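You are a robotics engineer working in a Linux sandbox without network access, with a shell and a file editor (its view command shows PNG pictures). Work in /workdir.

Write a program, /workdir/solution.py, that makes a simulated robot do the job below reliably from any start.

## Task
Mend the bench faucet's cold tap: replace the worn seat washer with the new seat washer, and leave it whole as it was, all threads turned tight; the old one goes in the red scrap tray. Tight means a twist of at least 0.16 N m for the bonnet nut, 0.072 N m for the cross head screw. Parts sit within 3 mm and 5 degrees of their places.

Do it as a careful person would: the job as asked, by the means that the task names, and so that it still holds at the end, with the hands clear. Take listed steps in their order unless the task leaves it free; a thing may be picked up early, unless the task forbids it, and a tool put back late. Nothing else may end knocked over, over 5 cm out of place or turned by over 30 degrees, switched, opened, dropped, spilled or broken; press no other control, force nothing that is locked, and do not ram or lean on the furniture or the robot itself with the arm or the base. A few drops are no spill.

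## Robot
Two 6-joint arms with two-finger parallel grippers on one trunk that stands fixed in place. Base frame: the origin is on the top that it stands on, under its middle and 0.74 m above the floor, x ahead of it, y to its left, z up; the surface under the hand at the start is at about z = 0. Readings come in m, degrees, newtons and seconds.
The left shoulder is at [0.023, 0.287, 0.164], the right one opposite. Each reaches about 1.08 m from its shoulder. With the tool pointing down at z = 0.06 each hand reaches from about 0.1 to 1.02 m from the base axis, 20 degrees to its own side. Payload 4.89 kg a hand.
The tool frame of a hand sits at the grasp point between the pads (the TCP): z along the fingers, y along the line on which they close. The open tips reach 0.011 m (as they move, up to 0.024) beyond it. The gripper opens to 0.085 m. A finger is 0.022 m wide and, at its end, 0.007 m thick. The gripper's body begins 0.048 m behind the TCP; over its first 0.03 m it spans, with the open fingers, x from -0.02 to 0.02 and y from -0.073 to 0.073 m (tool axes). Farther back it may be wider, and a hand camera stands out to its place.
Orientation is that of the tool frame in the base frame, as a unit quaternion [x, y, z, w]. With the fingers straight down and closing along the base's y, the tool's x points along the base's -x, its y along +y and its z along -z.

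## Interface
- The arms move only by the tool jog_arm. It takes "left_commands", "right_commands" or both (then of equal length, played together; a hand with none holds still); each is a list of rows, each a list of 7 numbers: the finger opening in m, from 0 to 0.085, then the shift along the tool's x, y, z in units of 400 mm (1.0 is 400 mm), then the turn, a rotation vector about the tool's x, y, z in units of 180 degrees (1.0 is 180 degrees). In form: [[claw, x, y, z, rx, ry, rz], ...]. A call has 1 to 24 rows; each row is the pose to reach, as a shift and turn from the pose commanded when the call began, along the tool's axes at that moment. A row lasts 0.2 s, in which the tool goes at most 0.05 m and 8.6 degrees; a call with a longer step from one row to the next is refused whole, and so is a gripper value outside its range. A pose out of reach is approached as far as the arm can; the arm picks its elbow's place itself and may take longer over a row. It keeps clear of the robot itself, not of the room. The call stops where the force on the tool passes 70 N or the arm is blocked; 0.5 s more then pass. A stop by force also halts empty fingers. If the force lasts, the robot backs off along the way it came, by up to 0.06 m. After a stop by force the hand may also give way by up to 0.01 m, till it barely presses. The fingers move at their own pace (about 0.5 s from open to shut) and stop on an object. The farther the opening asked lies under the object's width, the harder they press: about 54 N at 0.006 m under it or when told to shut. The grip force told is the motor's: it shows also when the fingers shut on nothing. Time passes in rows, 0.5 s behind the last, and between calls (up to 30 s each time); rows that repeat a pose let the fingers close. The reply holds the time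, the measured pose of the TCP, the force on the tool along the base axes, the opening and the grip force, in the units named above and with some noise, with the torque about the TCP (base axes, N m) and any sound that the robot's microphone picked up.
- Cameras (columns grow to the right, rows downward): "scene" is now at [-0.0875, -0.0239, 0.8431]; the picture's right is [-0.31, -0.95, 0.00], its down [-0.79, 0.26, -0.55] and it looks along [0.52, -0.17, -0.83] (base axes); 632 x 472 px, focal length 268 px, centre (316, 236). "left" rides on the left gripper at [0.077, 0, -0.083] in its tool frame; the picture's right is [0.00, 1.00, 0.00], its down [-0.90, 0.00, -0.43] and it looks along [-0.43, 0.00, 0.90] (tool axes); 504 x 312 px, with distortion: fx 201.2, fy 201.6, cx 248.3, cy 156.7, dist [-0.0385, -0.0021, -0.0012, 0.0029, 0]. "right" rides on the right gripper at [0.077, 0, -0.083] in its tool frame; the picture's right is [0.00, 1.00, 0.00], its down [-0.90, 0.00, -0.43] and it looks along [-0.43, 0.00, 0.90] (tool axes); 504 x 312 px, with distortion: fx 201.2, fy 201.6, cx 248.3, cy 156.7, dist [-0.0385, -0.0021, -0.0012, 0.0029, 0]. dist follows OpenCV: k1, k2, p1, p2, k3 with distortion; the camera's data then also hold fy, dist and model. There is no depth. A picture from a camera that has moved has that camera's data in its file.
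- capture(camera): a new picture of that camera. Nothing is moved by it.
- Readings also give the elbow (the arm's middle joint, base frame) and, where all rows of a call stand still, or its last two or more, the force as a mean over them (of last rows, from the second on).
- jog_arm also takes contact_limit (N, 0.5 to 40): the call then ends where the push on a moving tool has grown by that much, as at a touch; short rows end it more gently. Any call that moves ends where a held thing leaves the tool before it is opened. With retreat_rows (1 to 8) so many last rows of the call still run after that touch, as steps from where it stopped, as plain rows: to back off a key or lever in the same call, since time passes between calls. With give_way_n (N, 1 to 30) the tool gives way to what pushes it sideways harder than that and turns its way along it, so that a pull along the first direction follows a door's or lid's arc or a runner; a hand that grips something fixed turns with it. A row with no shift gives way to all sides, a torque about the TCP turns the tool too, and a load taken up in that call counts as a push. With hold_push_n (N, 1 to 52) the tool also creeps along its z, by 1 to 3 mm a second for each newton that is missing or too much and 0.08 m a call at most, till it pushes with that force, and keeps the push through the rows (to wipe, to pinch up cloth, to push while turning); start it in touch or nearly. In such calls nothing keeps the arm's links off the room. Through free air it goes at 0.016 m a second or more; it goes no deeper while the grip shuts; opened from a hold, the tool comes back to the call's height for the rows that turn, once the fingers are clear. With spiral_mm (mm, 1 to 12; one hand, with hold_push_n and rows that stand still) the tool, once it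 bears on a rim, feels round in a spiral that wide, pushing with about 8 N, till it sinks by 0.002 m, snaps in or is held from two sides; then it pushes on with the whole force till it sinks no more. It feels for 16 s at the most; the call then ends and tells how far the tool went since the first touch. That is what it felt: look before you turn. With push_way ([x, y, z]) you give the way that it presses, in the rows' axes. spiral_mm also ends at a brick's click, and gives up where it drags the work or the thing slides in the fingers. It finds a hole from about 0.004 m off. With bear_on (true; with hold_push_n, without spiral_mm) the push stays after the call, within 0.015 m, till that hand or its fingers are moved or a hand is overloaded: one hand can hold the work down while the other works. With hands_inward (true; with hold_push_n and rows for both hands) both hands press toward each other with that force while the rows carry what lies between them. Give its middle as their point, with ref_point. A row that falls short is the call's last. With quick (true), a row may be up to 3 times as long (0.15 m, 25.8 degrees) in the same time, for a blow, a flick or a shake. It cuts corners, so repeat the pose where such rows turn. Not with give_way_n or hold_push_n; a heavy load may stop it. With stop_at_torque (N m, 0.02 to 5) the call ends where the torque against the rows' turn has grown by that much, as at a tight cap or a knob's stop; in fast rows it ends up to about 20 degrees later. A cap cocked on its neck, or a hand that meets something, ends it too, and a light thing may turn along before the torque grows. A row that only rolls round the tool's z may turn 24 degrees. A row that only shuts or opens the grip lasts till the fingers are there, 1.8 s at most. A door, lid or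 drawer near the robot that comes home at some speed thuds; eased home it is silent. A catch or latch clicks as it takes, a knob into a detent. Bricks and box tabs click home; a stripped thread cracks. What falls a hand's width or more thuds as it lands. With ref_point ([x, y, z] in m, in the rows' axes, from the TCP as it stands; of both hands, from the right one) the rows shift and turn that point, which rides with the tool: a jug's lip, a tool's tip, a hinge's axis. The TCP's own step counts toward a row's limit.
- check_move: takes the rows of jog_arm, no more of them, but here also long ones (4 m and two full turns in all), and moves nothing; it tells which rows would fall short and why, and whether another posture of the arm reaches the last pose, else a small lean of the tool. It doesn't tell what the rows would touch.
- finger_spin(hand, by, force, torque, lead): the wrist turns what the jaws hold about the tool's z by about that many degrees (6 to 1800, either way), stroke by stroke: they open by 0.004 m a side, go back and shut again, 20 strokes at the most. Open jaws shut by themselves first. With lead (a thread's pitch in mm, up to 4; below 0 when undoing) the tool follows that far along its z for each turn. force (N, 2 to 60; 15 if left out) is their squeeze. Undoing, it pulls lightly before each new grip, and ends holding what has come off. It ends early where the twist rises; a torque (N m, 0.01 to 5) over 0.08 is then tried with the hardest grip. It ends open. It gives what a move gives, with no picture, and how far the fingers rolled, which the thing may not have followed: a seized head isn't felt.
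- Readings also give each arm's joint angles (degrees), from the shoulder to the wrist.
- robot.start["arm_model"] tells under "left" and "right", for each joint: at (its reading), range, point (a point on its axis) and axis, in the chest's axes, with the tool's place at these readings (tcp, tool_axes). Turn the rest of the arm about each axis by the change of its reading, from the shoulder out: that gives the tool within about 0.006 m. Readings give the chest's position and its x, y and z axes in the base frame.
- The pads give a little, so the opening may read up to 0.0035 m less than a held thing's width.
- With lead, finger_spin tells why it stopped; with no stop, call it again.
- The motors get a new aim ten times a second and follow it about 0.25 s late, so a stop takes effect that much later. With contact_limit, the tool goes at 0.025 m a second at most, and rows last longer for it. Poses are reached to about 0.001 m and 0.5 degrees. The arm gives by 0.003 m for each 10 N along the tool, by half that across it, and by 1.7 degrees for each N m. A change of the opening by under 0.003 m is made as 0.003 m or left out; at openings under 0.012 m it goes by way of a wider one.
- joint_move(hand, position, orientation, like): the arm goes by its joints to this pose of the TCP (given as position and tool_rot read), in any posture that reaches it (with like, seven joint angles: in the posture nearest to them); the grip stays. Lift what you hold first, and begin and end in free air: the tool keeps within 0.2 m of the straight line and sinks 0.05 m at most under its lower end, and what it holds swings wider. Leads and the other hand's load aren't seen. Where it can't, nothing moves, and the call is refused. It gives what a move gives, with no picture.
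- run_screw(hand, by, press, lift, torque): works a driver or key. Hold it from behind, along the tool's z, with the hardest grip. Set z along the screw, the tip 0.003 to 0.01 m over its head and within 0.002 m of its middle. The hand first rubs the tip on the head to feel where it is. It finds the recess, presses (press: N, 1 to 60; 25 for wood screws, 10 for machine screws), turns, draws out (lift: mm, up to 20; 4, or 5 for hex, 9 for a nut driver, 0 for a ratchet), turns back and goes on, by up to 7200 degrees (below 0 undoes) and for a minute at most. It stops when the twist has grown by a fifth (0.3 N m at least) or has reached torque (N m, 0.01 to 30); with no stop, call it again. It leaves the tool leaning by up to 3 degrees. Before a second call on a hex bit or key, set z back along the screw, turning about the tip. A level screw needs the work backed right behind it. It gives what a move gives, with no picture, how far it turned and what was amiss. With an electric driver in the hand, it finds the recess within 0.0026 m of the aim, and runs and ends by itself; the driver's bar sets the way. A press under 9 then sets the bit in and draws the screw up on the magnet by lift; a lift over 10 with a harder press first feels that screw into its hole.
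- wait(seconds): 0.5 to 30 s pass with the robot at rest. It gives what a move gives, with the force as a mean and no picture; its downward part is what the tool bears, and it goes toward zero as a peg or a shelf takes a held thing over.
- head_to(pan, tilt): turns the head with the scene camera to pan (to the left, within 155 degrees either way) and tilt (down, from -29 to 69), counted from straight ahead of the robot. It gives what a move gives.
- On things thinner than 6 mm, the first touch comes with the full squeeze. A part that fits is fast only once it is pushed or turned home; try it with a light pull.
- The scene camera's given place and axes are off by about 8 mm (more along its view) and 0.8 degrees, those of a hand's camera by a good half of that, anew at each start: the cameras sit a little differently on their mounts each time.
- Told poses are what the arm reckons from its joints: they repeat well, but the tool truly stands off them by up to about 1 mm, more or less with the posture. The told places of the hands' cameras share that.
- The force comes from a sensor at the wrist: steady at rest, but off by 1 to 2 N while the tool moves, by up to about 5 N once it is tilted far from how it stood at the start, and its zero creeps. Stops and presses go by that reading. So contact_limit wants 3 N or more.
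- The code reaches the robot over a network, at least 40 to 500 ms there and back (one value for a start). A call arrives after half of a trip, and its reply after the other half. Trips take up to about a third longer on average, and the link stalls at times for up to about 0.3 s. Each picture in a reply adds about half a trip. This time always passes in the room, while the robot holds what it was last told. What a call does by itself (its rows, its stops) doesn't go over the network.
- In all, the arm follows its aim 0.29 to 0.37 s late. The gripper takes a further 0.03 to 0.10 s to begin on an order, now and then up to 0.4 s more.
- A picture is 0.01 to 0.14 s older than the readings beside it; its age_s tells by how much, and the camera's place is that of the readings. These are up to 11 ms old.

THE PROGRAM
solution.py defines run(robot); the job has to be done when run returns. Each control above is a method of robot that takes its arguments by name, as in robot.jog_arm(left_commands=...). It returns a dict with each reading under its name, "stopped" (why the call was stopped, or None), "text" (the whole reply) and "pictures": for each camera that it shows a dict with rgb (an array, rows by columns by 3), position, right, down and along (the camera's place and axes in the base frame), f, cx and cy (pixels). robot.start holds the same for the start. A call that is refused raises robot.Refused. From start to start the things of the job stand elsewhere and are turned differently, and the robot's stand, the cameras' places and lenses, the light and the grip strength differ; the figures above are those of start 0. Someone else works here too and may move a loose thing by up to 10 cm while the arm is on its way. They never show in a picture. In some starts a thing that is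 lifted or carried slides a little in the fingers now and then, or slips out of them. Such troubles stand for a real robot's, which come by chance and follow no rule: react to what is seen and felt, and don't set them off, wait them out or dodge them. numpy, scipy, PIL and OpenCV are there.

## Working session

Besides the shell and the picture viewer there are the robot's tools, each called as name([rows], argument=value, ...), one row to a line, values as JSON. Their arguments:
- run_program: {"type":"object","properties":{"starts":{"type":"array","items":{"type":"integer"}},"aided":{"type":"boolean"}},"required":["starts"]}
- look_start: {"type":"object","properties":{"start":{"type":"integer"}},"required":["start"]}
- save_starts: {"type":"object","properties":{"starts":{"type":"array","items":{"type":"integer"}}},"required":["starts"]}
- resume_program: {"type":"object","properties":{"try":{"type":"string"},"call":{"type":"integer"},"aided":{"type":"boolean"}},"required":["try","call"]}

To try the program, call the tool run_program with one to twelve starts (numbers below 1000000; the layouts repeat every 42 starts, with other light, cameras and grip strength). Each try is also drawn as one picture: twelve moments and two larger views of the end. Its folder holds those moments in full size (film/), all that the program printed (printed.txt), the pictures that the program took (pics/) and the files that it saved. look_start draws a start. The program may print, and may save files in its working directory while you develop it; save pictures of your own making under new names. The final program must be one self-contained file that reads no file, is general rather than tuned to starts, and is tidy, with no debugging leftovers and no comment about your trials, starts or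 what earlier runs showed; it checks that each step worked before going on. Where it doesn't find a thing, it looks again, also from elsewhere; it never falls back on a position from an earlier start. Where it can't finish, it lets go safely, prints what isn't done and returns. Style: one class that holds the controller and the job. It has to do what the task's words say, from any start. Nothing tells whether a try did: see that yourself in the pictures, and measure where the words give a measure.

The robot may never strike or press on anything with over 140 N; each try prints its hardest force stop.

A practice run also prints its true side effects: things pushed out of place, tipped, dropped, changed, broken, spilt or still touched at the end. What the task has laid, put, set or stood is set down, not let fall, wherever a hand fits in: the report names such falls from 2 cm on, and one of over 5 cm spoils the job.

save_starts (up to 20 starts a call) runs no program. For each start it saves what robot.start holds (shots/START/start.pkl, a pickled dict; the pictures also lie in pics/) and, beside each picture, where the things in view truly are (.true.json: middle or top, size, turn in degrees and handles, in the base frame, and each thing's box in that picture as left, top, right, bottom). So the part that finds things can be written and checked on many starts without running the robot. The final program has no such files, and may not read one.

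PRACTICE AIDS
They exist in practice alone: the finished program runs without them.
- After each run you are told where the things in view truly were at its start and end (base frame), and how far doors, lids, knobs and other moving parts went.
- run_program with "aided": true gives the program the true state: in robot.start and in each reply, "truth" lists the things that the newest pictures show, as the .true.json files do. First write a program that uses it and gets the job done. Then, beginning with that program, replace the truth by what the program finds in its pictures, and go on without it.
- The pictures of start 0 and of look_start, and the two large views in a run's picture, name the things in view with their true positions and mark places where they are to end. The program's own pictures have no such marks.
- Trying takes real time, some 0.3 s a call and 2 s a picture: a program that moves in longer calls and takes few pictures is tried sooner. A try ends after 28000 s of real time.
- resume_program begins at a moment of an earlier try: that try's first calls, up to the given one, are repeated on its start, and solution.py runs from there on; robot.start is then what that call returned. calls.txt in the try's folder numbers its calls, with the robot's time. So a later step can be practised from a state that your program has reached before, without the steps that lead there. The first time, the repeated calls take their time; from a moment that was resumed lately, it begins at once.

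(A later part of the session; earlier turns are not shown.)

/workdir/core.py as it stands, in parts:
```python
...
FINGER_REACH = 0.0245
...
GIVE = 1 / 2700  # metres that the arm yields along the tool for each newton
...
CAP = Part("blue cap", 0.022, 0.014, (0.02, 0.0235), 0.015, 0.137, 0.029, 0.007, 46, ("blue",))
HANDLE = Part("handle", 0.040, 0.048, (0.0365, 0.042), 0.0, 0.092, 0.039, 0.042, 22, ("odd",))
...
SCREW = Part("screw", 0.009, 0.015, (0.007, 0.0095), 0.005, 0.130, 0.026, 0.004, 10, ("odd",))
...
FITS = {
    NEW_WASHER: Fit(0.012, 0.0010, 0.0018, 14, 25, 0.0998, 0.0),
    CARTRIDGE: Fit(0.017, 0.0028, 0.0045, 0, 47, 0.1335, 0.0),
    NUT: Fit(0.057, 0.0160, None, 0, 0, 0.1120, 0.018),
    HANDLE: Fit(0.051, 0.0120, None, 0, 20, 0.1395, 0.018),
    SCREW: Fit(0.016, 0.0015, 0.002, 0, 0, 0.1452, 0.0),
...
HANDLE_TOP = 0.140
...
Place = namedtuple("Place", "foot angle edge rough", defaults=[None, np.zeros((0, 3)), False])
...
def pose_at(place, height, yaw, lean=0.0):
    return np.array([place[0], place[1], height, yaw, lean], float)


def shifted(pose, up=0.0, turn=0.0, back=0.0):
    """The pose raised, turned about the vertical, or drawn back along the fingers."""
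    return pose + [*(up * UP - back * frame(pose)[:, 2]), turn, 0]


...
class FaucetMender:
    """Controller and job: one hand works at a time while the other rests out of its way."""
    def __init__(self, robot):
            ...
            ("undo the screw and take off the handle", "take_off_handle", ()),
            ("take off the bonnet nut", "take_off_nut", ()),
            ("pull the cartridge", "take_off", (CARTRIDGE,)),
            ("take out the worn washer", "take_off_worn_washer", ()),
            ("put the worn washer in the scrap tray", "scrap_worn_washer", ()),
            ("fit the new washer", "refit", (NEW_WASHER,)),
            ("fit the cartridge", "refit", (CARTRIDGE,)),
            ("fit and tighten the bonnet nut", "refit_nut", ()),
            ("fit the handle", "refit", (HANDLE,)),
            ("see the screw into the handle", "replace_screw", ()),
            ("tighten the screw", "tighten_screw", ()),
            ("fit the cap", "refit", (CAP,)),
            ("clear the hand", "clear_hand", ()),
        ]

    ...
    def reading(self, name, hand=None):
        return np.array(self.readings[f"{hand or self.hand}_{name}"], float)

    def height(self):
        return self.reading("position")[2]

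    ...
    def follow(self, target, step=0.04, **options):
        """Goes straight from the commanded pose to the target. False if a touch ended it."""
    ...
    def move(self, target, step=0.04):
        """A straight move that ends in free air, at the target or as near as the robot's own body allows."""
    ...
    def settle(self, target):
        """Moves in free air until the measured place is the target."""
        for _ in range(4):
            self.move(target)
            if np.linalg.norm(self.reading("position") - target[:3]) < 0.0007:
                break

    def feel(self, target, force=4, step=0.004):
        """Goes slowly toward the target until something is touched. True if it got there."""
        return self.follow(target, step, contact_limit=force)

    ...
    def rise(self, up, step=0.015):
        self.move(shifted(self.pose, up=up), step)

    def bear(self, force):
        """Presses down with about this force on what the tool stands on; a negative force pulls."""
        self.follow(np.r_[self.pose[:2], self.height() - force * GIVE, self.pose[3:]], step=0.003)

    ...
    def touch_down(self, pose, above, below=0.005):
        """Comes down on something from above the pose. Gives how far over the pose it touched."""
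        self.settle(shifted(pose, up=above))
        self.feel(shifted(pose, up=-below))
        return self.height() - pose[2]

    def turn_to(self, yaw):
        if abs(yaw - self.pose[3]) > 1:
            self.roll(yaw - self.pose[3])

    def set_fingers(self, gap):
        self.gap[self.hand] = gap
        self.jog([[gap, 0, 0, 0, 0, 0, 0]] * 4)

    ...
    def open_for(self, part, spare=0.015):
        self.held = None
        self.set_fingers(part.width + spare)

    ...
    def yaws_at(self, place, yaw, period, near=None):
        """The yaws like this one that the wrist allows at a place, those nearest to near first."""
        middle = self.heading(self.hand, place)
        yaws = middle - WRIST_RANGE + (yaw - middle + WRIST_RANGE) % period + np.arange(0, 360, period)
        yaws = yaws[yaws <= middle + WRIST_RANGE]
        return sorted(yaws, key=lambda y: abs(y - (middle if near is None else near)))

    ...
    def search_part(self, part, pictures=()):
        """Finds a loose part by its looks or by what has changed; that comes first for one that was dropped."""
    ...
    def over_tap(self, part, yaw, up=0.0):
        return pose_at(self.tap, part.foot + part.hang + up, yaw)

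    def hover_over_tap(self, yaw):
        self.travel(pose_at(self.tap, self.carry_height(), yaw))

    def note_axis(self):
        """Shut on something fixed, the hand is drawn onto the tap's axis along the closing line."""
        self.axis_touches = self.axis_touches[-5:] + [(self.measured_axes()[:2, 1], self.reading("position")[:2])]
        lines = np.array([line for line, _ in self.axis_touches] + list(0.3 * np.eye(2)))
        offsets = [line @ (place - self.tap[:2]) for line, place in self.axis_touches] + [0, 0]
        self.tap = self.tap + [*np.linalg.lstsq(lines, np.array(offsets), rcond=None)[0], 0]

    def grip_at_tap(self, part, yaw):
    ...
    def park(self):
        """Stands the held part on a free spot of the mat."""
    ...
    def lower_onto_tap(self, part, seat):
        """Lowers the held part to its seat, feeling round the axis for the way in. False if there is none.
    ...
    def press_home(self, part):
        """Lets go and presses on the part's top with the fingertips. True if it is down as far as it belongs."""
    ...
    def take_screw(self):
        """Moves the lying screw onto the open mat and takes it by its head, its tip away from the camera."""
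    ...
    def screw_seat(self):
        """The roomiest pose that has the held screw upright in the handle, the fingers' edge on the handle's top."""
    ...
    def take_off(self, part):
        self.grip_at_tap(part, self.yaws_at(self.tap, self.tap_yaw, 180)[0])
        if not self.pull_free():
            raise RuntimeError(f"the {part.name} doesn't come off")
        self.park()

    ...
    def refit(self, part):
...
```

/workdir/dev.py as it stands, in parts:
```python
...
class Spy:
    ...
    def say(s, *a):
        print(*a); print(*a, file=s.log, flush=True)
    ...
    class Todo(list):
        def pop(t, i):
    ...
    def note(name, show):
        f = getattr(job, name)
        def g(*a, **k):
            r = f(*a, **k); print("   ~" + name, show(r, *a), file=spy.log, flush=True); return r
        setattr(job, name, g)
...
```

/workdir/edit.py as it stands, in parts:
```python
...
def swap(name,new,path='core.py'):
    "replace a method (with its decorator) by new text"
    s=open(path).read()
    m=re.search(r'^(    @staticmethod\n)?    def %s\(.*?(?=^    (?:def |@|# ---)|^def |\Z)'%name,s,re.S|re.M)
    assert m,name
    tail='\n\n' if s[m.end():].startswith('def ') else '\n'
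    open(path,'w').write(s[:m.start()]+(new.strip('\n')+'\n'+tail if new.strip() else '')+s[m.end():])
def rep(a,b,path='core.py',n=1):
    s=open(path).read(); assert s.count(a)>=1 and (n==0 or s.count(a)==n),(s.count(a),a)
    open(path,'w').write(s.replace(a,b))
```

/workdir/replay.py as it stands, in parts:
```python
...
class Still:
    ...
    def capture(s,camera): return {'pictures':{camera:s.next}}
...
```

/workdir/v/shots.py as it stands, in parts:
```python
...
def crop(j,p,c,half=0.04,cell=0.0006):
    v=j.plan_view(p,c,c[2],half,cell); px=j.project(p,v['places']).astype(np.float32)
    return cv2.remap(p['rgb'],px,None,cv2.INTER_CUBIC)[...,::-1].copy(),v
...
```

```bash
cd /workdir && sed -n 1260,1611p core.py; cat dev.py; cat build.py
```

```text
            self.rise(0.08)
        else:
            raise RuntimeError("the screwdriver can't be gripped")
        gripped = self.measured_pose()
        self.driver_yaw, self.grip_ends = gripped[3], self.find_grip_ends()
        self.feel(shifted(gripped, up=0.05), force=10)
        self.move(shifted(gripped, up=0.11))
        hole = self.find_stand_hole(gripped)
        if hole is not None:
            self.driver = hole
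        self.tip = np.array([(self.driver - gripped[:3]) @ frame(gripped)[:, 0], 0, DRIVER.hang])
        self.watch_driver()

    def watch_driver(self):
        """Follows the tip as the driver slides or tilts in the fingers. True if it has."""
        ends = self.find_grip_ends()
        if abs(ends - self.grip_ends).max() < 0.0006:
            return False
        self.tip += (ends - self.grip_ends) @ TIP_BY_ENDS
        self.grip_ends = ends
        return True

    def tip_over(self, place, height, yaw, lean=0.0):
        """The pose that has the driver's tip at this place and height."""
        return np.r_[np.r_[place[:2], height] - frame((0, 0, 0, yaw, lean)) @ self.tip, yaw, lean]

    def return_driver(self):
        """Slides the driver back into its stand, upright and turned as it was."""
        for radius in (0.0025, 0.005):
            self.travel(self.tip_over(self.driver, STAND_TOP + 0.07, self.driver_yaw))
            hole = self.find_stand_hole(self.driver)
            if hole is not None:
                self.driver = hole
            for shift in [np.zeros(3), *(radius * unit(self.driver_yaw + np.array([0, 180, 60, 240, 120, 300])))]:
                self.watch_driver()
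                lean = -np.degrees(self.tip[0] / self.tip[2]) * (abs(self.tip[0]) > 0.004)
                pose = self.tip_over(self.driver + shift, DRIVER.foot, self.driver_yaw, lean)
                if self.touch_down(pose, STAND_TOP + 0.014 - DRIVER.foot) < 0.02:
                    self.open_for(DRIVER)
                    self.rise(0.07)
                    return
                self.rise(0.008)
        raise RuntimeError("the screwdriver doesn't go into its stand")

    def gauge_tip(self, yaw):
        """Touches the handle's rim with the tip to learn how far that stands out; a touch beside the rim doesn't count."""
        for _ in range(4):
            longer = self.touch_down(self.tip_over(self.tap + 0.013 * unit(yaw + 90), HANDLE_TOP, yaw), 0.016, 0.003)
            self.rise(0.018)
            if not self.watch_driver():
                self.tip[2] += longer * (longer > -0.0025)
                return

    def screw_stroke(self, start, turn, twist):
        """Sets the tip on the screw at a yaw and turns it, up to this twist. True if the tip has ended in the recess."""
        self.settle(self.tip_over(self.tap, self.screw_level + 0.012, start))
        self.follow(shifted(self.pose, up=-0.0145), step=0.004)
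        if self.height() - self.tip[2] > self.screw_level + 0.004:
            return False
        rise = SCREW_PITCH * turn / 360
        whole = self.roll(turn, up=rise, pivot=self.tip, stop_at_torque=twist)
        tip = self.reading("position") + self.measured_axes() @ self.tip
        if not -0.002 < tip[2] - self.screw_level - rise < 0.0015 or (turn > 0 and not whole):
            return False
        self.tip[:2] += 0.7 * ((self.tap - tip) * [1, 1, 0] @ self.measured_axes())[:2]
        self.screw_level = min(tip[2], self.screw_level + max(0, rise) + 0.0004, SCREW_LOOSE)
        return True

    def lift_tip(self):
        self.follow(shifted(self.pose, up=self.height() + 0.012 - self.pose[2]), step=0.005)

    def screw_strokes(self, sense, twist):
        """Turns the screw stroke after stroke, feeling round for the recess. Tells of each whether it was in."""
        start = self.heading(self.hand, self.tap) - sense * (WRIST_RANGE - 10)
        self.travel(self.tip_over(self.tap, FAUCET_TOP + 0.03, start))
        hits = misses = 0
        for stroke in range(40):
            if self.watch_driver() or stroke == 0:
                self.gauge_tip(start)
                misses = 0
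            if hits == 16 or misses == len(TIP_TRIALS) or abs(self.tip[0]) > 0.01:
                return
            trial = 0.0015 * np.array(TIP_TRIALS[misses])
            self.tip[:2] += trial
            engaged = self.screw_stroke(start, 270 * sense, twist)
            yield engaged
            self.lift_tip()
            self.roll(start - self.pose[3], pivot=self.tip)
            self.tip[:2] -= trial * (not engaged)
            hits, misses = hits + engaged, 0 if engaged else misses + 1

    def twist(self):
        """Torque about the vertical; positive where the hand turns clockwise against something."""
        return self.reading("torque")[2]

    def wring(self, target, zero, step, pivot=(0, 0, 0)):
        """Turns on clockwise in small steps. True once the twist is reached, False at the wrist's end."""
        while self.twist() - zero < target:
            if self.pose[3] - step < self.heading(self.hand, self.tap) - WRIST_RANGE:
                return False
            self.roll(-step, pivot=pivot)
        return True

    # ----------------------------------------------------------------- the job

    def survey(self):
        """Looks the bench over with both hands and chooses the arm that has most room for the work."""
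        for hand in sorted(SIDE, key=lambda hand: SIDE[hand] * self.reading("position", hand)[1]):
            self.control(hand)
            self.move(np.array(LOOKOUT[hand], float))
        self.control("right")
        pictures = [self.snap()]
        self.hand_over()
        pictures.append(self.snap())
        self.note_taps(*self.search(self.find_caps, "faucet", pictures))
        self.tray = self.search(self.find_tray, "scrap tray", pictures)
        self.driver = self.search(self.find_driver, "screwdriver", pictures)
        self.map_room(pictures)
        self.search_part(NEW_WASHER, pictures[::-1])
        view = self.plan_view(pictures[1], self.driver, BOARD_TOP, 0.3, 0.003)
        boards = [blob for blob in self.blobs(view, view["wood"], 0.15) if distance(blob.centre, self.driver) < 0.12]
        self.driver_yaw = boards[0].angle + 90 if boards else 0.0
        self.worker = max(SIDE, key=self.merit)
        self.free = [spot for spot in self.free if distance(spot, self.tap) < 0.55 and self.room_at(spot) > MARGIN]

    def merit(self, hand):
        """How much room this arm has between the tap and the driver, and at the tray."""
        places = np.linspace(self.tap[:2], self.driver[:2], 6)
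        poses = [pose_at(place, z, self.heading(hand, place)) for place in places for z in (0.2, 0.29)]
        at_tray = self.tray_pose(hand)
        return min(0.07, self.clearance(hand, poses).min()) - (0.035 if at_tray is None else at_tray[4] / 1500)

    def lay_ready(self, part):
        self.take_loose(part)
        self.note_parked(part, self.measured_pose())
        self.open_for(part)
        self.rise(0.05)

    def find_axis(self):
        """Grips the handle from two sides, which centres the hand on it."""
        self.use(self.worker)
        square = self.yaws_at(self.tap, self.tap_yaw, 180)[0]
        for turn in (30, -30):
            self.grip_at_tap(HANDLE, square + turn)
            self.note_axis()
            self.open_for(HANDLE)
            self.rise(0.06)

    def take_off(self, part):
        self.grip_at_tap(part, self.yaws_at(self.tap, self.tap_yaw, 180)[0])
        if not self.pull_free():
            raise RuntimeError(f"the {part.name} doesn't come off")
        self.park()

    def undo_screw(self):
        """Turns the screw out until it is off its thread."""
        self.take_driver()
        levels, hits = [], 0
        for engaged in self.screw_strokes(1, 0.35):
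            levels, hits = levels + [self.screw_level], hits + engaged
            steady = len(levels) > 2 and levels[-1] < levels[-3] + 0.0006
            if levels[-1] > SCREW_LOOSE - 0.0017 and (steady or hits >= SCREW_STROKES):
                break
        self.lift_tip()
        self.return_driver()

    def take_off_handle(self):
        """Undoes the screw, which stays in the handle, and lifts both off."""
        for _ in range(4):
            self.undo_screw()
            self.grip_at_tap(HANDLE, self.yaws_at(self.tap, self.tap_yaw, 180)[0])
            if self.pull_free():
                self.screw_level = SCREW_LOOSE
                return self.park()
            self.open_for(HANDLE)
        raise RuntimeError("the handle doesn't come off")

    def regrip_nut(self, yaw):
        height = self.height()
        self.open_for(NUT)
        self.turn_to(yaw)
        self.settle(pose_at(self.tap, height, yaw))
        if not self.close_on(NUT):
            raise RuntimeError("the bonnet nut is not on the tap")
        self.note_axis()

    def take_off_nut(self):
        start = min(self.yaws_at(self.tap, self.tap_yaw + 90, 60))
        self.grip_at_tap(NUT, start)
        for _ in range(10):
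            self.roll(240, up=NUT_PITCH * 240 / 360 + 0.0005)
            self.note_axis()
            if self.height() > NUT.foot + NUT.hang + 0.003 and self.pull_free():
                return self.park()
            self.regrip_nut(start)
        raise RuntimeError("the bonnet nut doesn't come off")

    def take_off_worn_washer(self):
        if self.tray_pose(self.worker) is None:
            self.use(OTHER[self.worker])
        self.grip_at_tap(WORN_WASHER, self.yaws_at(self.tap, self.tap_yaw, 180)[0])
        if not self.pull_free():
            raise RuntimeError("the worn washer doesn't come out")

    def scrap_worn_washer(self):
        """Sets the worn washer down in the tray, once a close look has shown that this still stands there."""
        if not self.held:
            self.pick_up(WORN_WASHER)
        steady = False
        for _ in range(5):
            pose = self.tray_pose(self.hand)
            if pose is None:
                break
            if steady:
                self.loose[WORN_WASHER] = Place(self.set_down(pose)[:3] * [1, 1, 0])
                return
            self.travel(shifted(pose, up=0.18))
            before = self.tray.centre
            self.tray = self.find_tray(self.snap()) or self.search(self.find_tray, "scrap tray")
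            steady = distance(before, self.tray.centre) < 0.02
        raise RuntimeError("the scrap tray is out of reach")

    def tray_pose(self, hand):
        """The most upright pose that has a held washer on the tray's floor, well inside its rim."""
        inside = [self.tray.centre + along * unit(self.tray.angle) + across * unit(self.tray.angle + 90)
                  for along in (0, 0.02, -0.02, 0.035, -0.035) for across in (0, 0.018, -0.018)]
        for lean in (0, 12, 24):
            for place in inside:
                height = 0.008 + FINGER_HALF_WIDTH * np.sin(np.radians(lean))
                poses = np.array([shifted(pose_at(place, height, yaw, lean), back=FINGER_REACH)
                                  for yaw in self.heading(hand, place) + np.arange(-140, 141, 20)])
                clearance = self.clearance_above(hand, poses)
                if clearance.max() > MARGIN:
                    return poses[np.argmax(np.minimum(clearance, 0.05) - abs(np.arange(15) - 7) * 1e-4)]
        return None

    def refit(self, part):
        self.use(self.worker)
        self.pick_up(part)
        yaw = self.fitted_yaw.get(part, self.yaws_at(self.tap, self.tap_yaw, 180)[0])
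        for _ in range(3):
            self.put_on_tap(part, yaw)
            if self.press_home(part):
                return
            self.grip_at_tap(part, yaw)
            if not self.pull_free():
                break
            self.take_afresh(part)
        raise RuntimeError(f"the {part.name} doesn't go home")

    def refit_nut(self):
        self.pick_up(NUT)
        start = self.heading(self.hand, self.tap) + WRIST_RANGE - 10
        self.put_on_tap(NUT, start)
        for _ in range(12):
            zero = self.twist()
            self.follow(shifted(self.pose, up=-0.0012), step=0.002)
            if not self.roll(-240, up=-NUT_PITCH * 240 / 360, stop_at_torque=0.2) or self.twist() - zero > 0.12:
                if self.wring(NUT_TWIST, zero, 1):
                    break
            self.note_axis()
            self.relax()
            self.regrip_nut(self.yaws_at(self.tap, self.pose[3], 60, near=start)[0])
        else:
            raise RuntimeError("the bonnet nut doesn't get tight")
        self.relax()
        if not self.press_home(NUT):
            raise RuntimeError("the bonnet nut has jammed before it was down")

    def replace_screw(self):
        """Feels whether the screw is still in the handle, and puts it back if it has fallen out."""
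        for _ in range(5):
            self.hover_over_tap(self.yaws_at(self.tap, self.tap_yaw, 180)[0])
            if self.press_home(SCREW):
                return
            self.search_part(SCREW)
            self.take_screw()
            if self.lower_onto_tap(SCREW, self.screw_seat()):
                self.open_for(SCREW)
                self.rise(0.03)
            else:
                self.park()
        raise RuntimeError("the screw doesn't go into the handle")

    def drive_screw(self):
        """Turns the screw in. True once it is down and tight."""
        zero = self.twist()
        for engaged in self.screw_strokes(-1, 0.1):
            stiff = self.readings["stopped"] or self.twist() - zero > 0.06
            if engaged and stiff and self.screw_level < SCREW_TIGHT + 0.0015:
                self.bear(9)
                if self.wring(SCREW_TWIST, zero, 12, pivot=self.tip):
                    self.relax()
                    return True
        return False

    def tighten_screw(self):
        for _ in range(3):
            self.take_driver()
            tight = self.drive_screw()
            self.lift_tip()
            self.return_driver()
            if tight:
                return
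        raise RuntimeError("the screw doesn't get tight")

    def clear_hand(self):
        self.open_wide()
        self.travel(np.array(LOOKOUT[self.hand], float))

    def let_go_safely(self):
        """Puts whatever is still held away, or else straight down, and lifts the hand clear."""
        with suppress(RuntimeError, self.robot.Refused):
            if self.held is DRIVER:
                self.return_driver()
            elif self.held and self.pull_free():
                self.park()
        with suppress(RuntimeError, self.robot.Refused):
            if self.held:
                self.feel(shifted(self.pose, up=-self.pose[2]))
        with suppress(RuntimeError, self.robot.Refused):
            self.held = None
            self.set_fingers(min(OPEN, self.reading("finger_gap") + 0.012))
            self.feel(shifted(self.pose, back=max(0.0, 0.21 - self.pose[2])), force=10)

    def do_step(self):
        """Does the next step. If a part slips out on the way, getting it back becomes the next one."""
        _, step, arguments = self.todo[0]
        try:
            getattr(self, step)(*arguments)
            self.todo.pop(0)
        except Dropped as drop:
            if drop.part is DRIVER or len(self.dropped) > 5:
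                raise
            self.dropped.append(drop.part)
            if step.startswith(("take_off", "lay_ready", "retrieve")):
                self.todo.pop(0)
            if drop.part is not SCREW:
                self.todo.insert(0, (f"pick up the {drop.part.name}, which has slipped out", "retrieve", (drop.part,)))

    def work(self):
        try:
            while self.todo:
                self.do_step()
            print("The cold tap has its new washer and is whole again.")
        except (RuntimeError, self.robot.Refused) as trouble:
            print(f"Stopped: {trouble}. Not done: {'; '.join(step[0] for step in self.todo)}.")
            self.let_go_safely()


def run(robot):
    FaucetMender(robot).work()


# ======================================================================= dev harness
import pickle, os, traceback, time as _time
RESUME = @RESUME@


class Spy:
    """Logs every call and what the truth shows."""
    def __init__(s, robot):
        s.robot, s.start, s.Refused = robot, robot.start, robot.Refused
        s.n, s.job, s.true, s.inhand = 0, None, {}, None
        s.log = open("x_log.txt", "w")
        s.watch(robot.start)
    def say(s, *a):
        print(*a); print(*a, file=s.log, flush=True)
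    def watch(s, reply):
        j = s.job
        for o in reply.get("truth") or []:
            if "centre" not in o: continue
            c = np.array(o["centre"]); old = s.true.get(o["name"]); s.true[o["name"]] = o
            if j is None or f"{j.hand}_position" not in reply and old is None: continue
            r = reply if f"{j.hand}_position" in reply else j.readings
            R = Rotation.from_quat(r[f"{j.hand}_tool_rot"]).as_matrix()
            rel = R.T @ (c - r[f"{j.hand}_position"])
            near = np.hypot(*rel[:2]) < 0.016 and 0 < rel[2] < 0.115
            if old is not None and not near and (np.linalg.norm(c - old["centre"]) > (0.0015 if o["name"] == "bench faucet" else 0.0035) or abs(o.get("tilt", 0) - old.get("tilt", 0)) > 10):
                if o["name"] in ("bench faucet", "faucet parts board", "red scrap tray", "red shop towel", "faucet leaflet") or np.linalg.norm(c - old["centre"]) > 0.008:
                    print("   ~moved", s.n, o["name"], old["centre"], "->", o["centre"], "yaw", old.get("yaw"), o.get("yaw"), "tilt", o.get("tilt"), file=s.log, flush=True)
            if near and j.held and j.held.name.split()[-1] in o["name"].split() and (j.held.name[:3] in o["name"] or "washer" not in o["name"]):
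                now = (o["name"], rel, o.get("tilt"))
                if s.inhand is None or s.inhand[0] != now[0] or np.linalg.norm(s.inhand[1] - rel) > 0.0019 or abs(s.inhand[2] - now[2]) > 2:
                    print("   ~held", s.n, o["name"], (rel * 1000).round(1), "tilt", o.get("tilt"), "(SLID)" if s.inhand and s.inhand[0] == now[0] else "", file=s.log, flush=True)
                    s.inhand = now
        if j is not None and not j.held: s.inhand = None
    def __getattr__(s, name):
        f = getattr(s.robot, name)
        def call(**k):
            reply = f(**k); s.n += 1
            j = s.job; h = j.hand
            who = "<".join(x.name for x in traceback.extract_stack()[:-1][::-1] if x.name not in ("jog", "follow", "work", "do_step", "g", "pull", "slip_jog", "run", "<module>") and not x.name.startswith(("_run", "run_", "<")))
            if name == "check_move":
                if "short" in reply["text"]: print("%3d check: short %s | %s" % (s.n, who[:60], " ".join(l for l in reply["text"].split("\n") if "short" in l)[:260]), file=s.log, flush=True)
                return reply
            if f"{h}_position" in reply:
                old = j.readings; j.readings = reply; p = j.measured_pose(); j.readings = old
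                print("%3d %6.1f %s %7.1f %7.1f %6.1f %6.1f %5.1f F %5.1f %5.1f %5.1f Tz %5.2f g %4.1f %2.0fN %s %s %s" % (s.n, reply["time_s"], h[0], *(p[:3] * 1000), *p[3:], *reply[h + "_force"], reply[h + "_torque"][2], reply[h + "_finger_gap"] * 1000, reply[h + "_gripper_force"], who[:60], reply.get("heard") or "", "STOP" if reply["stopped"] else ""), file=s.log, flush=True)
                st = reply["stopped"] or ""
                if st and "changed by as much" not in st and "torque" not in st: s.say("   !!", s.n, st[:200])
                if "out of reach" in reply["text"]: s.say("   !!", s.n, [l for l in reply["text"].split("\n") if "out of reach" in l][0][:200])
            else:
                print("%3d %s %s" % (s.n, name, who[:60]), file=s.log, flush=True)
            s.watch(reply)
            return reply
        return call


def run(robot):
    np.set_printoptions(suppress=True, precision=4, linewidth=150)
    spy = Spy(robot)
    job = FaucetMender(spy)
    if RESUME:
        saved = pickle.load(open(RESUME, "rb")); spy.n = saved.pop("n"); spy.true = saved.pop("true")
        parts = {p.name: p for p in globals().values() if isinstance(p, Part)}
        saved["loose"] = {n: Place(v[0]) for n, v in saved["loose"].items()}
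        saved["dropped"] = [parts[n] for n in saved.get("dropped", [])]
        for k in ("parked", "fitted_yaw", "loose"): saved[k] = {parts[n]: v for n, v in saved[k].items()}
        for k in ("tray",): saved[k] = saved[k] and Blob(*saved[k])
        saved["held"] = parts.get(saved["held"]); saved["todo"] = job.todo[-saved["todo"]:]
        for ps in saved.get("first_pictures", {}).values():
            for p in ps: p["layers"] = p["layers"].astype(np.float32); p["loose"] = {parts[n]: Place(v) for n, v in p["loose"].items()}
        job.__dict__.update(saved); job.resync()
    spy.job = job

    class Todo(list):
        def pop(t, i):
            done = list.pop(t, i)
            T = lambda n: np.array(spy.true[n]["centre"]) if n in spy.true else np.full(3, np.nan)
            note = ""
            if done[1] in ("survey", "find_axis", "take_off_nut", "refit_nut"):
                note = "worker %s tap-true %s" % (job.worker, ((job.tap - T("fluted cold handle" if done[1] in ("survey", "find_axis") else "cold stem cartridge"))[:2] * 1000).round(1))
            if done[1] in ("take_off_handle", "tighten_screw"): note = "tip %s" % (job.tip * 1000).round(1)
            print("== call %d t %.0f done: %s %s" % (spy.n, job.readings["time_s"], done[0], note), file=spy.log, flush=True)
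            d = {k: v for k, v in job.__dict__.items() if k not in ("robot", "readings", "lookout_shifts") and not callable(v)}
            for k in ("parked", "fitted_yaw"): d[k] = {p.name: v for p, v in d[k].items()}
            d["tray"] = tuple(d["tray"]); d["loose"] = {p.name: tuple(v) for p, v in d["loose"].items()}
            d["dropped"] = [p.name for p in d["dropped"]]
            d["first_pictures"] = d["first_pictures"] and {h: [{k: v.astype(np.float16) if k == "layers" else {a.name: b.foot for a, b in v.items()} if k == "loose" else v for k, v in p.items() if k != "rgb"} for p in ps] for h, ps in d["first_pictures"].items()}
            d.update(held=job.held and job.held.name, todo=len(t), n=spy.n, true=spy.true)
            pickle.dump(d, open("x_ck%d.pkl" % spy.n, "wb"))
    job.todo = Todo(job.todo)
    def note(name, show):
        f = getattr(job, name)
        def g(*a, **k):
            r = f(*a, **k); print("   ~" + name, show(r, *a), file=spy.log, flush=True); return r
        setattr(job, name, g)
    def seen(r, part, *a):
        t = [o for n, o in spy.true.items() if part.name.split()[-1] in n.split() and (part.name[:3] in n or "washer" not in n)]
        return "%s %s true %s tilt %s yaw %s" % (part.name, r and "%s angle %.0f n=%d err %.1f" % (r.foot, r.angle or 0, len(r.edge), 1000 * distance(r.foot, t[0]["centre"]) if t else -1), t and t[0]["centre"], t and t[0].get("tilt"), t and t[0].get("yaw"))
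    note("find_part", seen); note("find_change", seen); note("find_screw", lambda r, near: seen(r, SCREW))
    note("watch_driver", lambda r: "%s tip %s" % (r, (job.tip * 1000).round(1))); note("screw_stroke", lambda r, *a: "%s tip %s level %.1f" % (r, (job.tip * 1000).round(1), 1000 * job.screw_level))
    note("press_home", lambda r, part: "%s %s %.1f" % (part.name, r, 1000 * (job.height() - 0.012 - FITS[part].top - FINGER_REACH)))
    plain_pull = job.pull_free
    def pull():
        if job.held in (CAP, CARTRIDGE, WORN_WASHER):
            z0, pose, last = job.height(), job.pose.copy(), 0
            for f in range(6, 28, 3):
                job.follow(np.r_[pose[:2], z0 + f * GIVE, pose[3:]], step=0.001)
                now = -job.reading("force")[2]
                if now < 0.4 * f: break
                last = now
            print("   ~pull", job.held.name, "held at %.0f" % last, file=spy.log, flush=True)
        return plain_pull()
    job.pull_free = pull
    @HOOK@
    job.work()
import sys
core=open('core.py').read()
if len(sys.argv)>1 and sys.argv[1]=='final': open('solution.py','w').write(core)
else:
    res=repr('/workdir/'+sys.argv[1]) if len(sys.argv)>1 and sys.argv[1]!='-' else 'None'
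    hook=open(sys.argv[2]).read().strip().replace('\n','\n    ') if len(sys.argv)>2 else 'pass'
    open('solution.py','w').write(core+open('dev.py').read().replace('@RESUME@',res).replace('@HOOK@',hook))
```

```bash
cd /workdir && ls runs | tail -30 && cat v/h.py && tail -40 runs/064_start94/x_log.txt | cut -c1-200
```

```text
059_start10
059_start11
059_start12
059_start13
059_start14
059_start16
059_start18
059_start20
059_start6
059_start7
059_start8
059_start9
060_start6
061_start86
061_start87
061_start88
061_start89
061_start90
061_start91
061_start92
061_start93
061_start94
061_start95
061_start96
061_start97
062_start90
062_start94
062_start97
063_start90
064_start94
job.todo = Todo(FaucetMender(spy).todo[13:14])
job.tap = np.array([0.2907, 0.1172, 0])
def show(what):
    robot.capture(camera="left"); spy.capture(camera="scene"); spy.capture(camera="left")
    spy.say(what, job.reading("position"), job.reading("finger_gap"), [(n[-6:], spy.true[n]["centre"], spy.true[n].get("tilt"), spy.true[n].get("yaw")) for n in ("fluted cold handle", "cross head screw", "cold stem cartridge") if n in spy.true])
job.held = HANDLE; job.gap["left"] = 0.0
show("above")
seat = np.r_[job.pose[:2], HANDLE.foot + HANDLE.hang, job.pose[3:]]
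for up in (0.02, 0.012, 0.008, 0.004, -0.003):
    job.feel(shifted(seat, up=up)); show("down %.3f" % up)
job.press_home(HANDLE); show("pressed")
spy.say(job.press_home(SCREW)); show("screw")
return
123 capture show
124 capture show
down 0.012 [0.2905 0.1166 0.1425] 0.0392 [('handle', [0.291, 0.117, 0.127], 2, -48.0), (' screw', [0.29, 0.117, 0.144], 2, 150.0), ('tridge', [0.291, 0.117, 0.114], 0, -54.0)]
125  840.7 l   290.7   116.8  138.9  -54.8   0.1 F   0.5  -0.8  -0.4 Tz  0.02 g 39.2 48N feel  
126 capture show
127 capture show
down 0.008 [0.2907 0.1168 0.1389] 0.0392 [('handle', [0.291, 0.117, 0.123], 2, -48.0), (' screw', [0.291, 0.117, 0.141], 2, 150.0), ('tridge', [0.291, 0.117, 0.114], 0, -54.0)]
128  842.2 l   290.5   116.6  134.5  -54.8   0.2 F   0.1  -0.2   0.0 Tz  0.01 g 39.2 48N feel  
129 capture show
130 capture show
down 0.004 [0.2905 0.1166 0.1345] 0.0392 [('handle', [0.291, 0.117, 0.119], 2, -48.0), (' screw', [0.292, 0.116, 0.141], 20, 149.0), ('tridge', [0.291, 0.117, 0.114], 0, -54.0)]
131  843.8 l   290.6   116.8  131.8  -54.8   0.1 F   0.1  -0.6   1.0 Tz  0.01 g 39.2 48N feel  STOP
132 capture show
133 capture show
down -0.003 [0.2906 0.1168 0.1318] 0.0392 [('handle', [0.291, 0.117, 0.116], 1, -48.0), (' screw', [0.293, 0.116, 0.14], 36, 151.0), ('tridge', [0.291, 0.117, 0.114], 0, -54.0)]
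134  845.8 l   290.6   116.8  131.8  -54.8   0.1 F   0.1  -0.6   0.6 Tz  0.02 g 55.7  0N set_fingers<open_for<press_home  
135  847.4 l   290.3   116.7  177.7  -54.8   0.1 F   0.3  -0.6  -0.1 Tz  0.00 g 55.7  0N move<press_home  
136  849.1 l   290.3   116.7  177.6  -54.8   0.1 F   0.3  -0.2  -0.2 Tz  0.00 g 17.6  0N set_fingers<press_home  
137  850.2 l   291.2   117.2  177.6  -54.6   0.1 F   0.2  -0.6  -0.3 Tz  0.01 g 17.6  0N move<settle<touch_down<press_home  
138  851.9 l   290.6   116.6  164.5  -54.7   0.2 F   0.2  -0.4   0.9 Tz  0.02 g 17.6  0N feel<touch_down<press_home  STOP
139  853.6 l   290.8   116.6  164.4  -54.7   0.1 F  -4.1   3.3  22.4 Tz -0.03 g 17.6  0N press_home  
140  855.1 l   290.7   116.5  164.5  -54.7   0.1 F  -0.3   0.3   3.7 Tz  0.01 g 17.6  0N bear<press_home  
141  856.1 l   290.5   116.8  174.8  -54.7   0.1 F   0.5  -0.2  -0.2 Tz -0.01 g 17.6  0N move<rise<press_home  
   ~press_home handle True -1.2
142 capture show
143 capture show
pressed [0.2905 0.1168 0.1748] 0.0176 [('handle', [0.291, 0.117, 0.116], 0, -48.0), (' screw', [0.294, 0.115, 0.139], 37, 150.0), ('tridge', [0.291, 0.117, 0.114], 0, -54.0)]
144  858.1 l   290.5   116.8  174.7  -54.7   0.1 F   0.7  -0.3  -0.1 Tz  0.00 g 23.5  0N set_fingers<open_for<press_home  
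145  859.1 l   290.3   116.8  183.9  -54.7   0.1 F   0.1  -0.4  -0.5 Tz  0.00 g 23.5  0N move<press_home  
146  860.8 l   290.3   116.8  183.9  -54.7   0.1 F  -0.2  -0.5  -0.5 Tz -0.01 g  0.0 40N set_fingers<press_home  
147  861.9 l   291.6   117.2  184.1  -54.7   0.1 F   0.1  -0.5  -0.1 Tz  0.00 g  0.0 39N move<settle<touch_down<press_home  
148  863.0 l   291.5   117.2  184.1  -54.7   0.1 F   0.1  -0.2   0.0 Tz  0.00 g  0.0 40N move<settle<touch_down<press_home  
149  864.0 l   290.2   116.8  183.8  -54.7   0.1 F   0.7  -0.1  -0.2 Tz  0.00 g  0.0 39N move<settle<touch_down<press_home  
150  865.7 l   290.6   116.5  171.5  -54.7   0.1 F   0.1  -0.2   0.9 Tz  0.02 g  0.0 40N feel<touch_down<press_home  STOP
151  866.7 l   290.0   117.4  183.5  -54.7   0.1 F   0.4  -0.4  -0.3 Tz -0.01 g  0.0 39N move<rise<press_home  
   ~press_home screw False 1.8
False
152 capture show
153 capture show
screw [0.29   0.1174 0.1835] 0.0 [('handle', [0.291, 0.117, 0.116], 0, -48.0), (' screw', [0.294, 0.115, 0.139], 36, 152.0), ('tridge', [0.291, 0.117, 0.114], 0, -54.0)]
```

```bash
cd /workdir && grep -h "~press_home screw" runs/*/x_log.txt | awk '{print $3, $4}' | sort | uniq -c | sort -k3 -n | head -60; cat edit.py
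```

```text
      1 False -5.5
      1 False -5.4
      4 False -5.3
      1 False -5.1
      3 False -5.0
      1 False -4.4
      2 True -0.7
      1 True -0.6
      2 True -0.5
      1 True -0.4
      3 True -0.3
      1 True -0.2
      1 True -0.1
      1 True 0.1
      1 True 0.2
      1 False 1.8
import re
def swap(name,new,path='core.py'):
    "replace a method (with its decorator) by new text"
    s=open(path).read()
    m=re.search(r'^(    @staticmethod\n)?    def %s\(.*?(?=^    (?:def |@|# ---)|^def |\Z)'%name,s,re.S|re.M)
    assert m,name
    tail='\n\n' if s[m.end():].startswith('def ') else '\n'
    open(path,'w').write(s[:m.start()]+(new.strip('\n')+'\n'+tail if new.strip() else '')+s[m.end():])
def rep(a,b,path='core.py',n=1):
    s=open(path).read(); assert s.count(a)>=1 and (n==0 or s.count(a)==n),(s.count(a),a)
    open(path,'w').write(s.replace(a,b))
```

```bash
cd /workdir && cat > v/h.py <<'EOF'
job.todo = Todo(FaucetMender(spy).todo[13:14])
job.tap = np.array([0.2907, 0.1172, 0])
def show(what):
    spy.capture(camera="scene"); spy.capture(camera="left")
    spy.say(what, job.reading("position"), job.reading("finger_gap"), [(n[-6:], spy.true[n]["centre"], spy.true[n].get("tilt"), spy.true[n].get("yaw")) for n in ("fluted cold handle", "cross head screw") if n in spy.true])
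job.held = HANDLE; job.gap["left"] = 0.0
show("above")
seat = np.r_[job.pose[:2], HANDLE.foot + HANDLE.hang, job.pose[3:]]
for up in (0.02, 0.012, 0.008, 0.004, -0.003):
    job.feel(shifted(seat, up=up))
show("down")
job.press_home(HANDLE); show("pressed")
spy.say(job.press_home(SCREW)); show("screw")
job.grip_at_tap(HANDLE, job.pose[3]); show("gripped")
job.note_axis()
for k in range(4):
    job.feel(shifted(job.pose, up=0.004), 12); show("lifted")
job.touch_down(job.over_tap(HANDLE, job.pose[3]), 0.016); show("down")
job.press_home(HANDLE); show("pressed")
spy.say(job.press_home(SCREW)); show("screw")
return
EOF
python build.py runs/062_start94/x_ck116.pkl v/h.py
```

```text
(no output)
```

resume_program(try="061_start94", call=510, aided=true)

```text
start 94: the program ran to its end; ended at 904 s after 69 calls; force stops 0; side effects: none; picture: runs/065_start94/film.png
truly, at the start (base frame, m): bench faucet middle [0.238, 0.141, 0.077], turned -54.0 degrees; new seat washer middle [0.205, 0.394, 0.015], turned 97.0 degrees; fluted cold handle middle [0.291, 0.117, 0.116], turned -54.0 degrees; blue button cap middle [0.291, 0.117, 0.144], turned -54.0 degrees; scrap top [0.306, -0.132, 0.004], turned -63.0 degrees; short cross screwdriver middle [0.368, 0.48, 0.086], turned -74.0 degrees; faucet leaflet middle [0.623, 0.133, 0.133], turned -88.0 degrees; faucet parts board middle [0.303, 0.482, 0.03], turned -74.0 degrees; red scrap tray middle [0.306, -0.132, 0.011], turned -63.0 degrees
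truly, at the end (base frame, m): bench faucet middle [0.238, 0.141, 0.077], turned -54.0 degrees; fluted cold handle middle [0.292, 0.117, 0.116], turned -48.0 degrees; blue button cap middle [0.191, 0.01, 0.007], turned -54.0 degrees; cross head screw middle [0.294, 0.115, 0.139], turned 164.0 degrees; scrap top [0.306, -0.132, 0.004], turned -63.0 degrees; red scrap tray middle [0.306, -0.132, 0.011], turned -63.0 degrees; faucet leaflet middle [0.623, 0.133, 0.133], turned -88.0 degrees; short cross screwdriver middle [0.368, 0.479, 0.086], turned -74.0 degrees; faucet parts board middle [0.303, 0.482, 0.03], turned -74.0 degrees
above [0.2906 0.1165 0.1819] 0.0392 [('handle', [0.291, 0.117, 0.166], 2, -48.0), (' screw', [0.29, 0.117, 0.183], 2, 150.0)]
down [0.2907 0.1165 0.1317] 0.0392 [('handle', [0.291, 0.117, 0.116], 1, -48.0), (' screw', [0.293, 0.116, 0.14], 37, 152.0)]
pressed [0.2907 0.117  0.1752] 0.0176 [('handle', [0.291, 0.117, 0.116], 0, -48.0), (' screw', [0.294, 0.115, 0.14], 38, 150.0)]
False
screw [0.2909 0.1171 0.1835] 0.0 [('handle', [0.291, 0.117, 0.116], 0, -48.0), (' screw', [0.294, 0.115, 0.139], 36, 148.0)]
gripped [0.2906 0.117  0.1309] 0.0392 [('handle', [0.291, 0.117, 0.116], 0, -48.0), (' screw', [0.294, 0.115, 0.139], 35, 160.0)]
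lifted [0.2909 0.1171 0.1346] 0.0392 [('handle', [0.292, 0.117, 0.12], 0, -48.0), (' screw', [0.294, 0.115, 0.143], 35, 161.0)]
lifted [0.2905 0.1172 0.1391] 0.0392 [('handle', [0.291, 0.117, 0.124], 0, -48.0), (' screw', [0.294, 0.115, 0.147], 35, 161.0)]
lifted [0.2907 0.1171 0.1432] 0.0392 [('handle', [0.291, 0.117, 0.128], 0, -48.0), (' screw', [0.294, 0.115, 0.152], 35, 161.0)]
lifted [0.2906 0.1172 0.1476] 0.0392 [('handle', [0.291, 0.117, 0.133], 0, -48.0), (' screw', [0.294, 0.115, 0.156], 35, 161.0)]
down [0.2908 0.1167 0.1312] 0.0392 [('handle', [0.292, 0.117, 0.116], 1, -48.0), (' screw', [0.294, 0.115, 0.139], 35, 161.0)]
pressed [0.2906 0.117  0.1751] 0.0176 [('handle', [0.292, 0.117, 0.116], 0, -48.0), (' screw', [0.294, 0.115, 0.139], 35, 163.0)]
False
screw [0.2908 0.1163 0.1833] 0.0 [('handle', [0.292, 0.117, 0.116], 0, -48.0), (' screw', [0.294, 0.115, 0.139], 34, 164.0)]
```

```bash
cd /workdir && ls runs/065_start94/pics | tail -8 && python -c "
from PIL import Image
import glob
f=sorted(glob.glob('runs/065_start94/pics/*left.png'))[-1]
im=Image.open(f); print(im.size)
im.crop((170,100,330,260)).resize((800,800),Image.LANCZOS).save('v/a.png')"
```

```text
625_scene.json
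625_scene.png
626_left.json
626_left.png
633_scene.json
633_scene.png
634_left.json
634_left.png
(504, 312)
```

View /workdir/v/a.png

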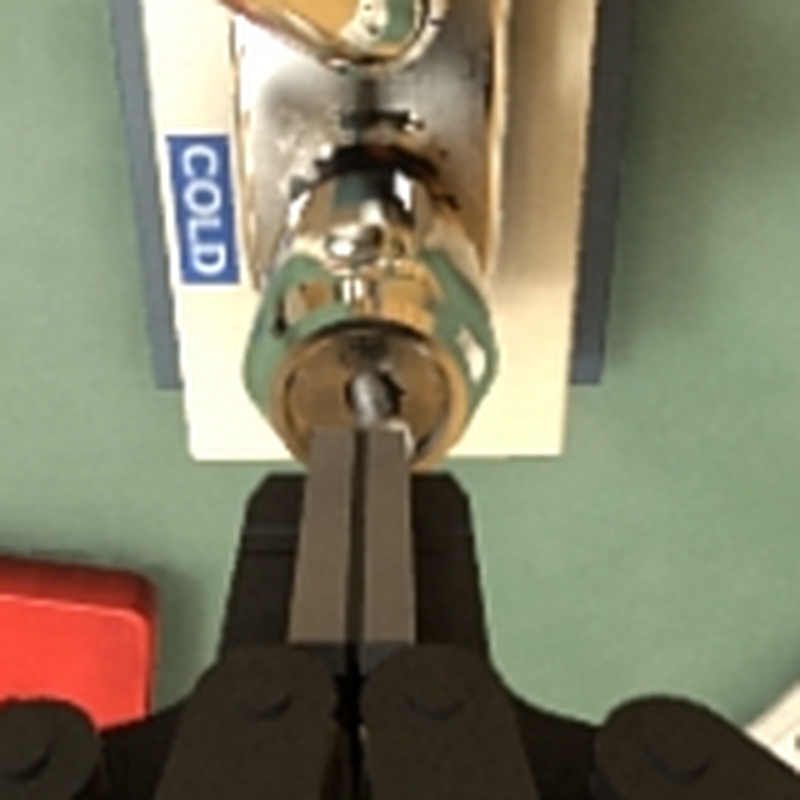

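```bash
cd /workdir && python - <<'EOF'
s=open('v/h.py').read()
i=s.index('job.grip_at_tap')
s=s[:i]+'''yaw = job.pose[3]
for turn in (0, 90, 0, 90):
    job.set_fingers(0.03); job.turn_to(yaw + turn)
    job.settle(pose_at(job.tap, HANDLE_TOP + 0.0015 + FINGER_REACH, yaw + turn))
    job.set_fingers(0.012); show("narrow")
    job.set_fingers(0.0095); show("narrower")
    job.set_fingers(0.03); show("opened")
    job.rise(0.01)
spy.say(job.press_home(SCREW)); show("screw")
return
'''
open('v/h.py','w').write(s)
EOF
python build.py runs/062_start94/x_ck116.pkl v/h.py
```

```text
(no output)
```

resume_program(try="061_start94", call=510, aided=true)

```text
start 94: the program ran to its end; ended at 917 s after 88 calls; force stops 0; side effects: none; picture: runs/066_start94/film.png
truly, at the start (base frame, m): bench faucet middle [0.238, 0.141, 0.077], turned -54.0 degrees; new seat washer middle [0.205, 0.394, 0.015], turned 97.0 degrees; fluted cold handle middle [0.291, 0.117, 0.116], turned -54.0 degrees; blue button cap middle [0.291, 0.117, 0.144], turned -54.0 degrees; scrap top [0.306, -0.132, 0.004], turned -63.0 degrees; short cross screwdriver middle [0.368, 0.48, 0.086], turned -74.0 degrees; faucet leaflet middle [0.623, 0.133, 0.133], turned -88.0 degrees; faucet parts board middle [0.303, 0.482, 0.03], turned -74.0 degrees; red scrap tray middle [0.306, -0.132, 0.011], turned -63.0 degrees
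truly, at the end (base frame, m): bench faucet middle [0.238, 0.141, 0.077], turned -54.0 degrees; fluted cold handle middle [0.291, 0.117, 0.116], turned -48.0 degrees; blue button cap middle [0.191, 0.01, 0.007], turned -54.0 degrees; cross head screw middle [0.293, 0.115, 0.139], turned 139.0 degrees; worn seat washer middle [0.307, -0.132, 0.01], turned -41.0 degrees; scrap top [0.306, -0.132, 0.004], turned -63.0 degrees; red scrap tray middle [0.306, -0.132, 0.011], turned -63.0 degrees; faucet leaflet middle [0.623, 0.133, 0.133], turned -88.0 degrees; short cross screwdriver middle [0.368, 0.479, 0.086], turned -74.0 degrees; faucet parts board middle [0.303, 0.482, 0.03], turned -74.0 degrees
above [0.2906 0.1165 0.1819] 0.0392 [('handle', [0.291, 0.117, 0.166], 2, -48.0), (' screw', [0.29, 0.117, 0.183], 2, 150.0)]
down [0.2907 0.1165 0.1317] 0.0392 [('handle', [0.291, 0.117, 0.116], 1, -48.0), (' screw', [0.293, 0.116, 0.14], 37, 152.0)]
pressed [0.2905 0.1168 0.1752] 0.0176 [('handle', [0.291, 0.117, 0.116], 0, -48.0), (' screw', [0.294, 0.115, 0.14], 37, 150.0)]
False
screw [0.2914 0.1173 0.1837] 0.0 [('handle', [0.291, 0.117, 0.116], 0, -48.0), (' screw', [0.294, 0.115, 0.139], 36, 150.0)]
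narrow [0.2905 0.1167 0.1658] 0.012 [('handle', [0.291, 0.117, 0.116], 0, -48.0), (' screw', [0.293, 0.114, 0.139], 39, 141.0)]
narrower [0.2905 0.1167 0.1658] 0.0095 [('handle', [0.291, 0.117, 0.116], 0, -48.0), (' screw', [0.293, 0.114, 0.139], 38, 137.0)]
opened [0.2905 0.1167 0.1658] 0.0297 [('handle', [0.291, 0.117, 0.116], 0, -48.0), (' screw', [0.293, 0.114, 0.139], 38, 137.0)]
narrow [0.2917 0.1156 0.1682] 0.012 [('handle', [0.291, 0.117, 0.116], 0, -48.0), (' screw', [0.292, 0.115, 0.14], 28, 136.0)]
narrower [0.2922 0.1157 0.169 ] 0.0092 [('handle', [0.291, 0.117, 0.116], 0, -48.0), (' screw', [0.292, 0.116, 0.141], 24, 135.0)]
opened [0.2921 0.1158 0.1691] 0.03 [('handle', [0.291, 0.117, 0.116], 0, -48.0), (' screw', [0.293, 0.114, 0.139], 44, 139.0)]
narrow [0.2905 0.1172 0.1661] 0.012 [('handle', [0.291, 0.117, 0.116], 0, -48.0), (' screw', [0.293, 0.114, 0.139], 44, 139.0)]
narrower [0.2905 0.1172 0.1661] 0.0087 [('handle', [0.291, 0.117, 0.116], 0, -48.0), (' screw', [0.293, 0.114, 0.139], 44, 139.0)]
opened [0.2905 0.1172 0.1661] 0.03 [('handle', [0.291, 0.117, 0.116], 0, -48.0), (' screw', [0.293, 0.114, 0.139], 44, 139.0)]
narrow [0.2914 0.116  0.1678] 0.0123 [('handle', [0.291, 0.117, 0.116], 1, -48.0), (' screw', [0.292, 0.115, 0.14], 33, 138.0)]
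narrower [0.2917 0.1161 0.1686] 0.0109 [('handle', [0.291, 0.117, 0.116], 1, -48.0), (' screw', [0.292, 0.115, 0.14], 32, 140.0)]
opened [0.2917 0.1159 0.1688] 0.0305 [('handle', [0.291, 0.117, 0.116], 0, -48.0), (' screw', [0.293, 0.114, 0.139], 43, 140.0)]
False
screw [0.291  0.1165 0.1833] 0.0 [('handle', [0.291, 0.117, 0.116], 0, -48.0), (' screw', [0.293, 0.115, 0.139], 41, 139.0)]
```

```bash
cd /workdir && cat > v/e4.py <<'EOF'
import sys; sys.path.insert(0,'.')
from edit import *
swap('press_home','''
    def press_on(self, part):
        """Lets go and presses on the part's top with the fingertips. Gives how far that stands over its place."""
        fit = FITS[part]
        top = pose_at(self.tap, fit.top + FINGER_REACH, self.pose[3])
        self.open_for(part)
        self.move(shifted(top, up=0.014), step=0.015)
        self.set_fingers(fit.spread)
        standing = self.touch_down(top, 0.014)
        for push in (fit.push, 1.25 * fit.push) if fit.push and standing < 0.006 else ():
            self.follow(shifted(self.pose, up=-push * GIVE - max(0, standing)), step=0.002)
            self.bear(3)
            standing = self.height() - top[2]
            if standing < 0.001:
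                break
        self.rise(0.012)
        return standing

    def press_home(self, part):
        """True if the part is on the tap, and down as far as it belongs."""
        return -0.0028 < self.press_on(part) < 0.0016
''')
swap('replace_screw','''
    def replace_screw(self):
        """Finds the screw that has fallen out of the handle and sets it back in."""
        self.search_part(SCREW)
        self.take_screw()
        if self.lower_onto_tap(SCREW, self.screw_seat()):
            self.open_for(SCREW)
            self.rise(0.03)
        else:
            self.park()

    def right_screw(self):
        """Stands the handle on the mat, where the fingertips can nudge the leaning screw back into its hole."""
        self.take_off(HANDLE)
        place = self.parked[HANDLE]
        for turn in (0, 90, 0):
            yaw = self.yaws_at(place, place[3] + turn, 180, near=self.pose[3])[0]
            self.turn_to(yaw)
            self.settle(pose_at(place, HANDLE.length + 0.002 + FINGER_REACH, yaw))
            self.set_fingers(SCREW.width + 0.003)
            self.open_for(SCREW, 0.025)

    def refit_handle(self):
        """Fits the handle and feels whether the screw stands upright in it."""
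        for _ in range(7):
            if HANDLE in self.loose:
                self.refit(HANDLE)
            self.hover_over_tap(self.yaws_at(self.tap, self.tap_yaw, 180)[0])
            standing = self.press_on(SCREW)
            if standing > 0.0008:
                self.right_screw()
            elif standing < -0.0028:
                self.replace_screw()
            else:
                return
        raise RuntimeError("the screw doesn't go into the handle")
''')
rep('''            ("fit the handle", "refit", (HANDLE,)),
            ("see the screw into the handle", "replace_screw", ()),
''','''            ("fit the handle and its screw", "refit_handle", ()),
''')
rep('''note("press_home", lambda r, part: "%s %s %.1f" % (part.name, r, 1000 * (job.height() - 0.012 - FITS[part].top - FINGER_REACH)))''','''note("press_on", lambda r, part: "%s %.1f" % (part.name, 1000 * r))''','dev.py')
EOF
cp core.py old/core_066.py; python v/e4.py && python - <<'EOF'
s=open('v/h.py').read()
i=s.index('spy.say(job.press_home(SCREW))')
s=s[:i]+'''job.loose.pop(HANDLE, None); job.parked.pop(HANDLE, None); job.fitted_yaw[HANDLE] = job.pose[3]
job.loose = {CAP: Place(np.array([0.191, 0.01, 0]))}; job.parked = {}
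plain = job.set_fingers
def fingers(gap):
    plain(gap)
    if gap in (SCREW.width + 0.003, SCREW.width + 0.025): show("fingers")
job.set_fingers = fingers
job.refit_handle(); show("end")
return
'''
open('v/h.py','w').write(s.replace('todo[13:14]','todo[12:13]'))
EOF
python build.py runs/062_start94/x_ck116.pkl v/h.py
```

```text
(no output)
```

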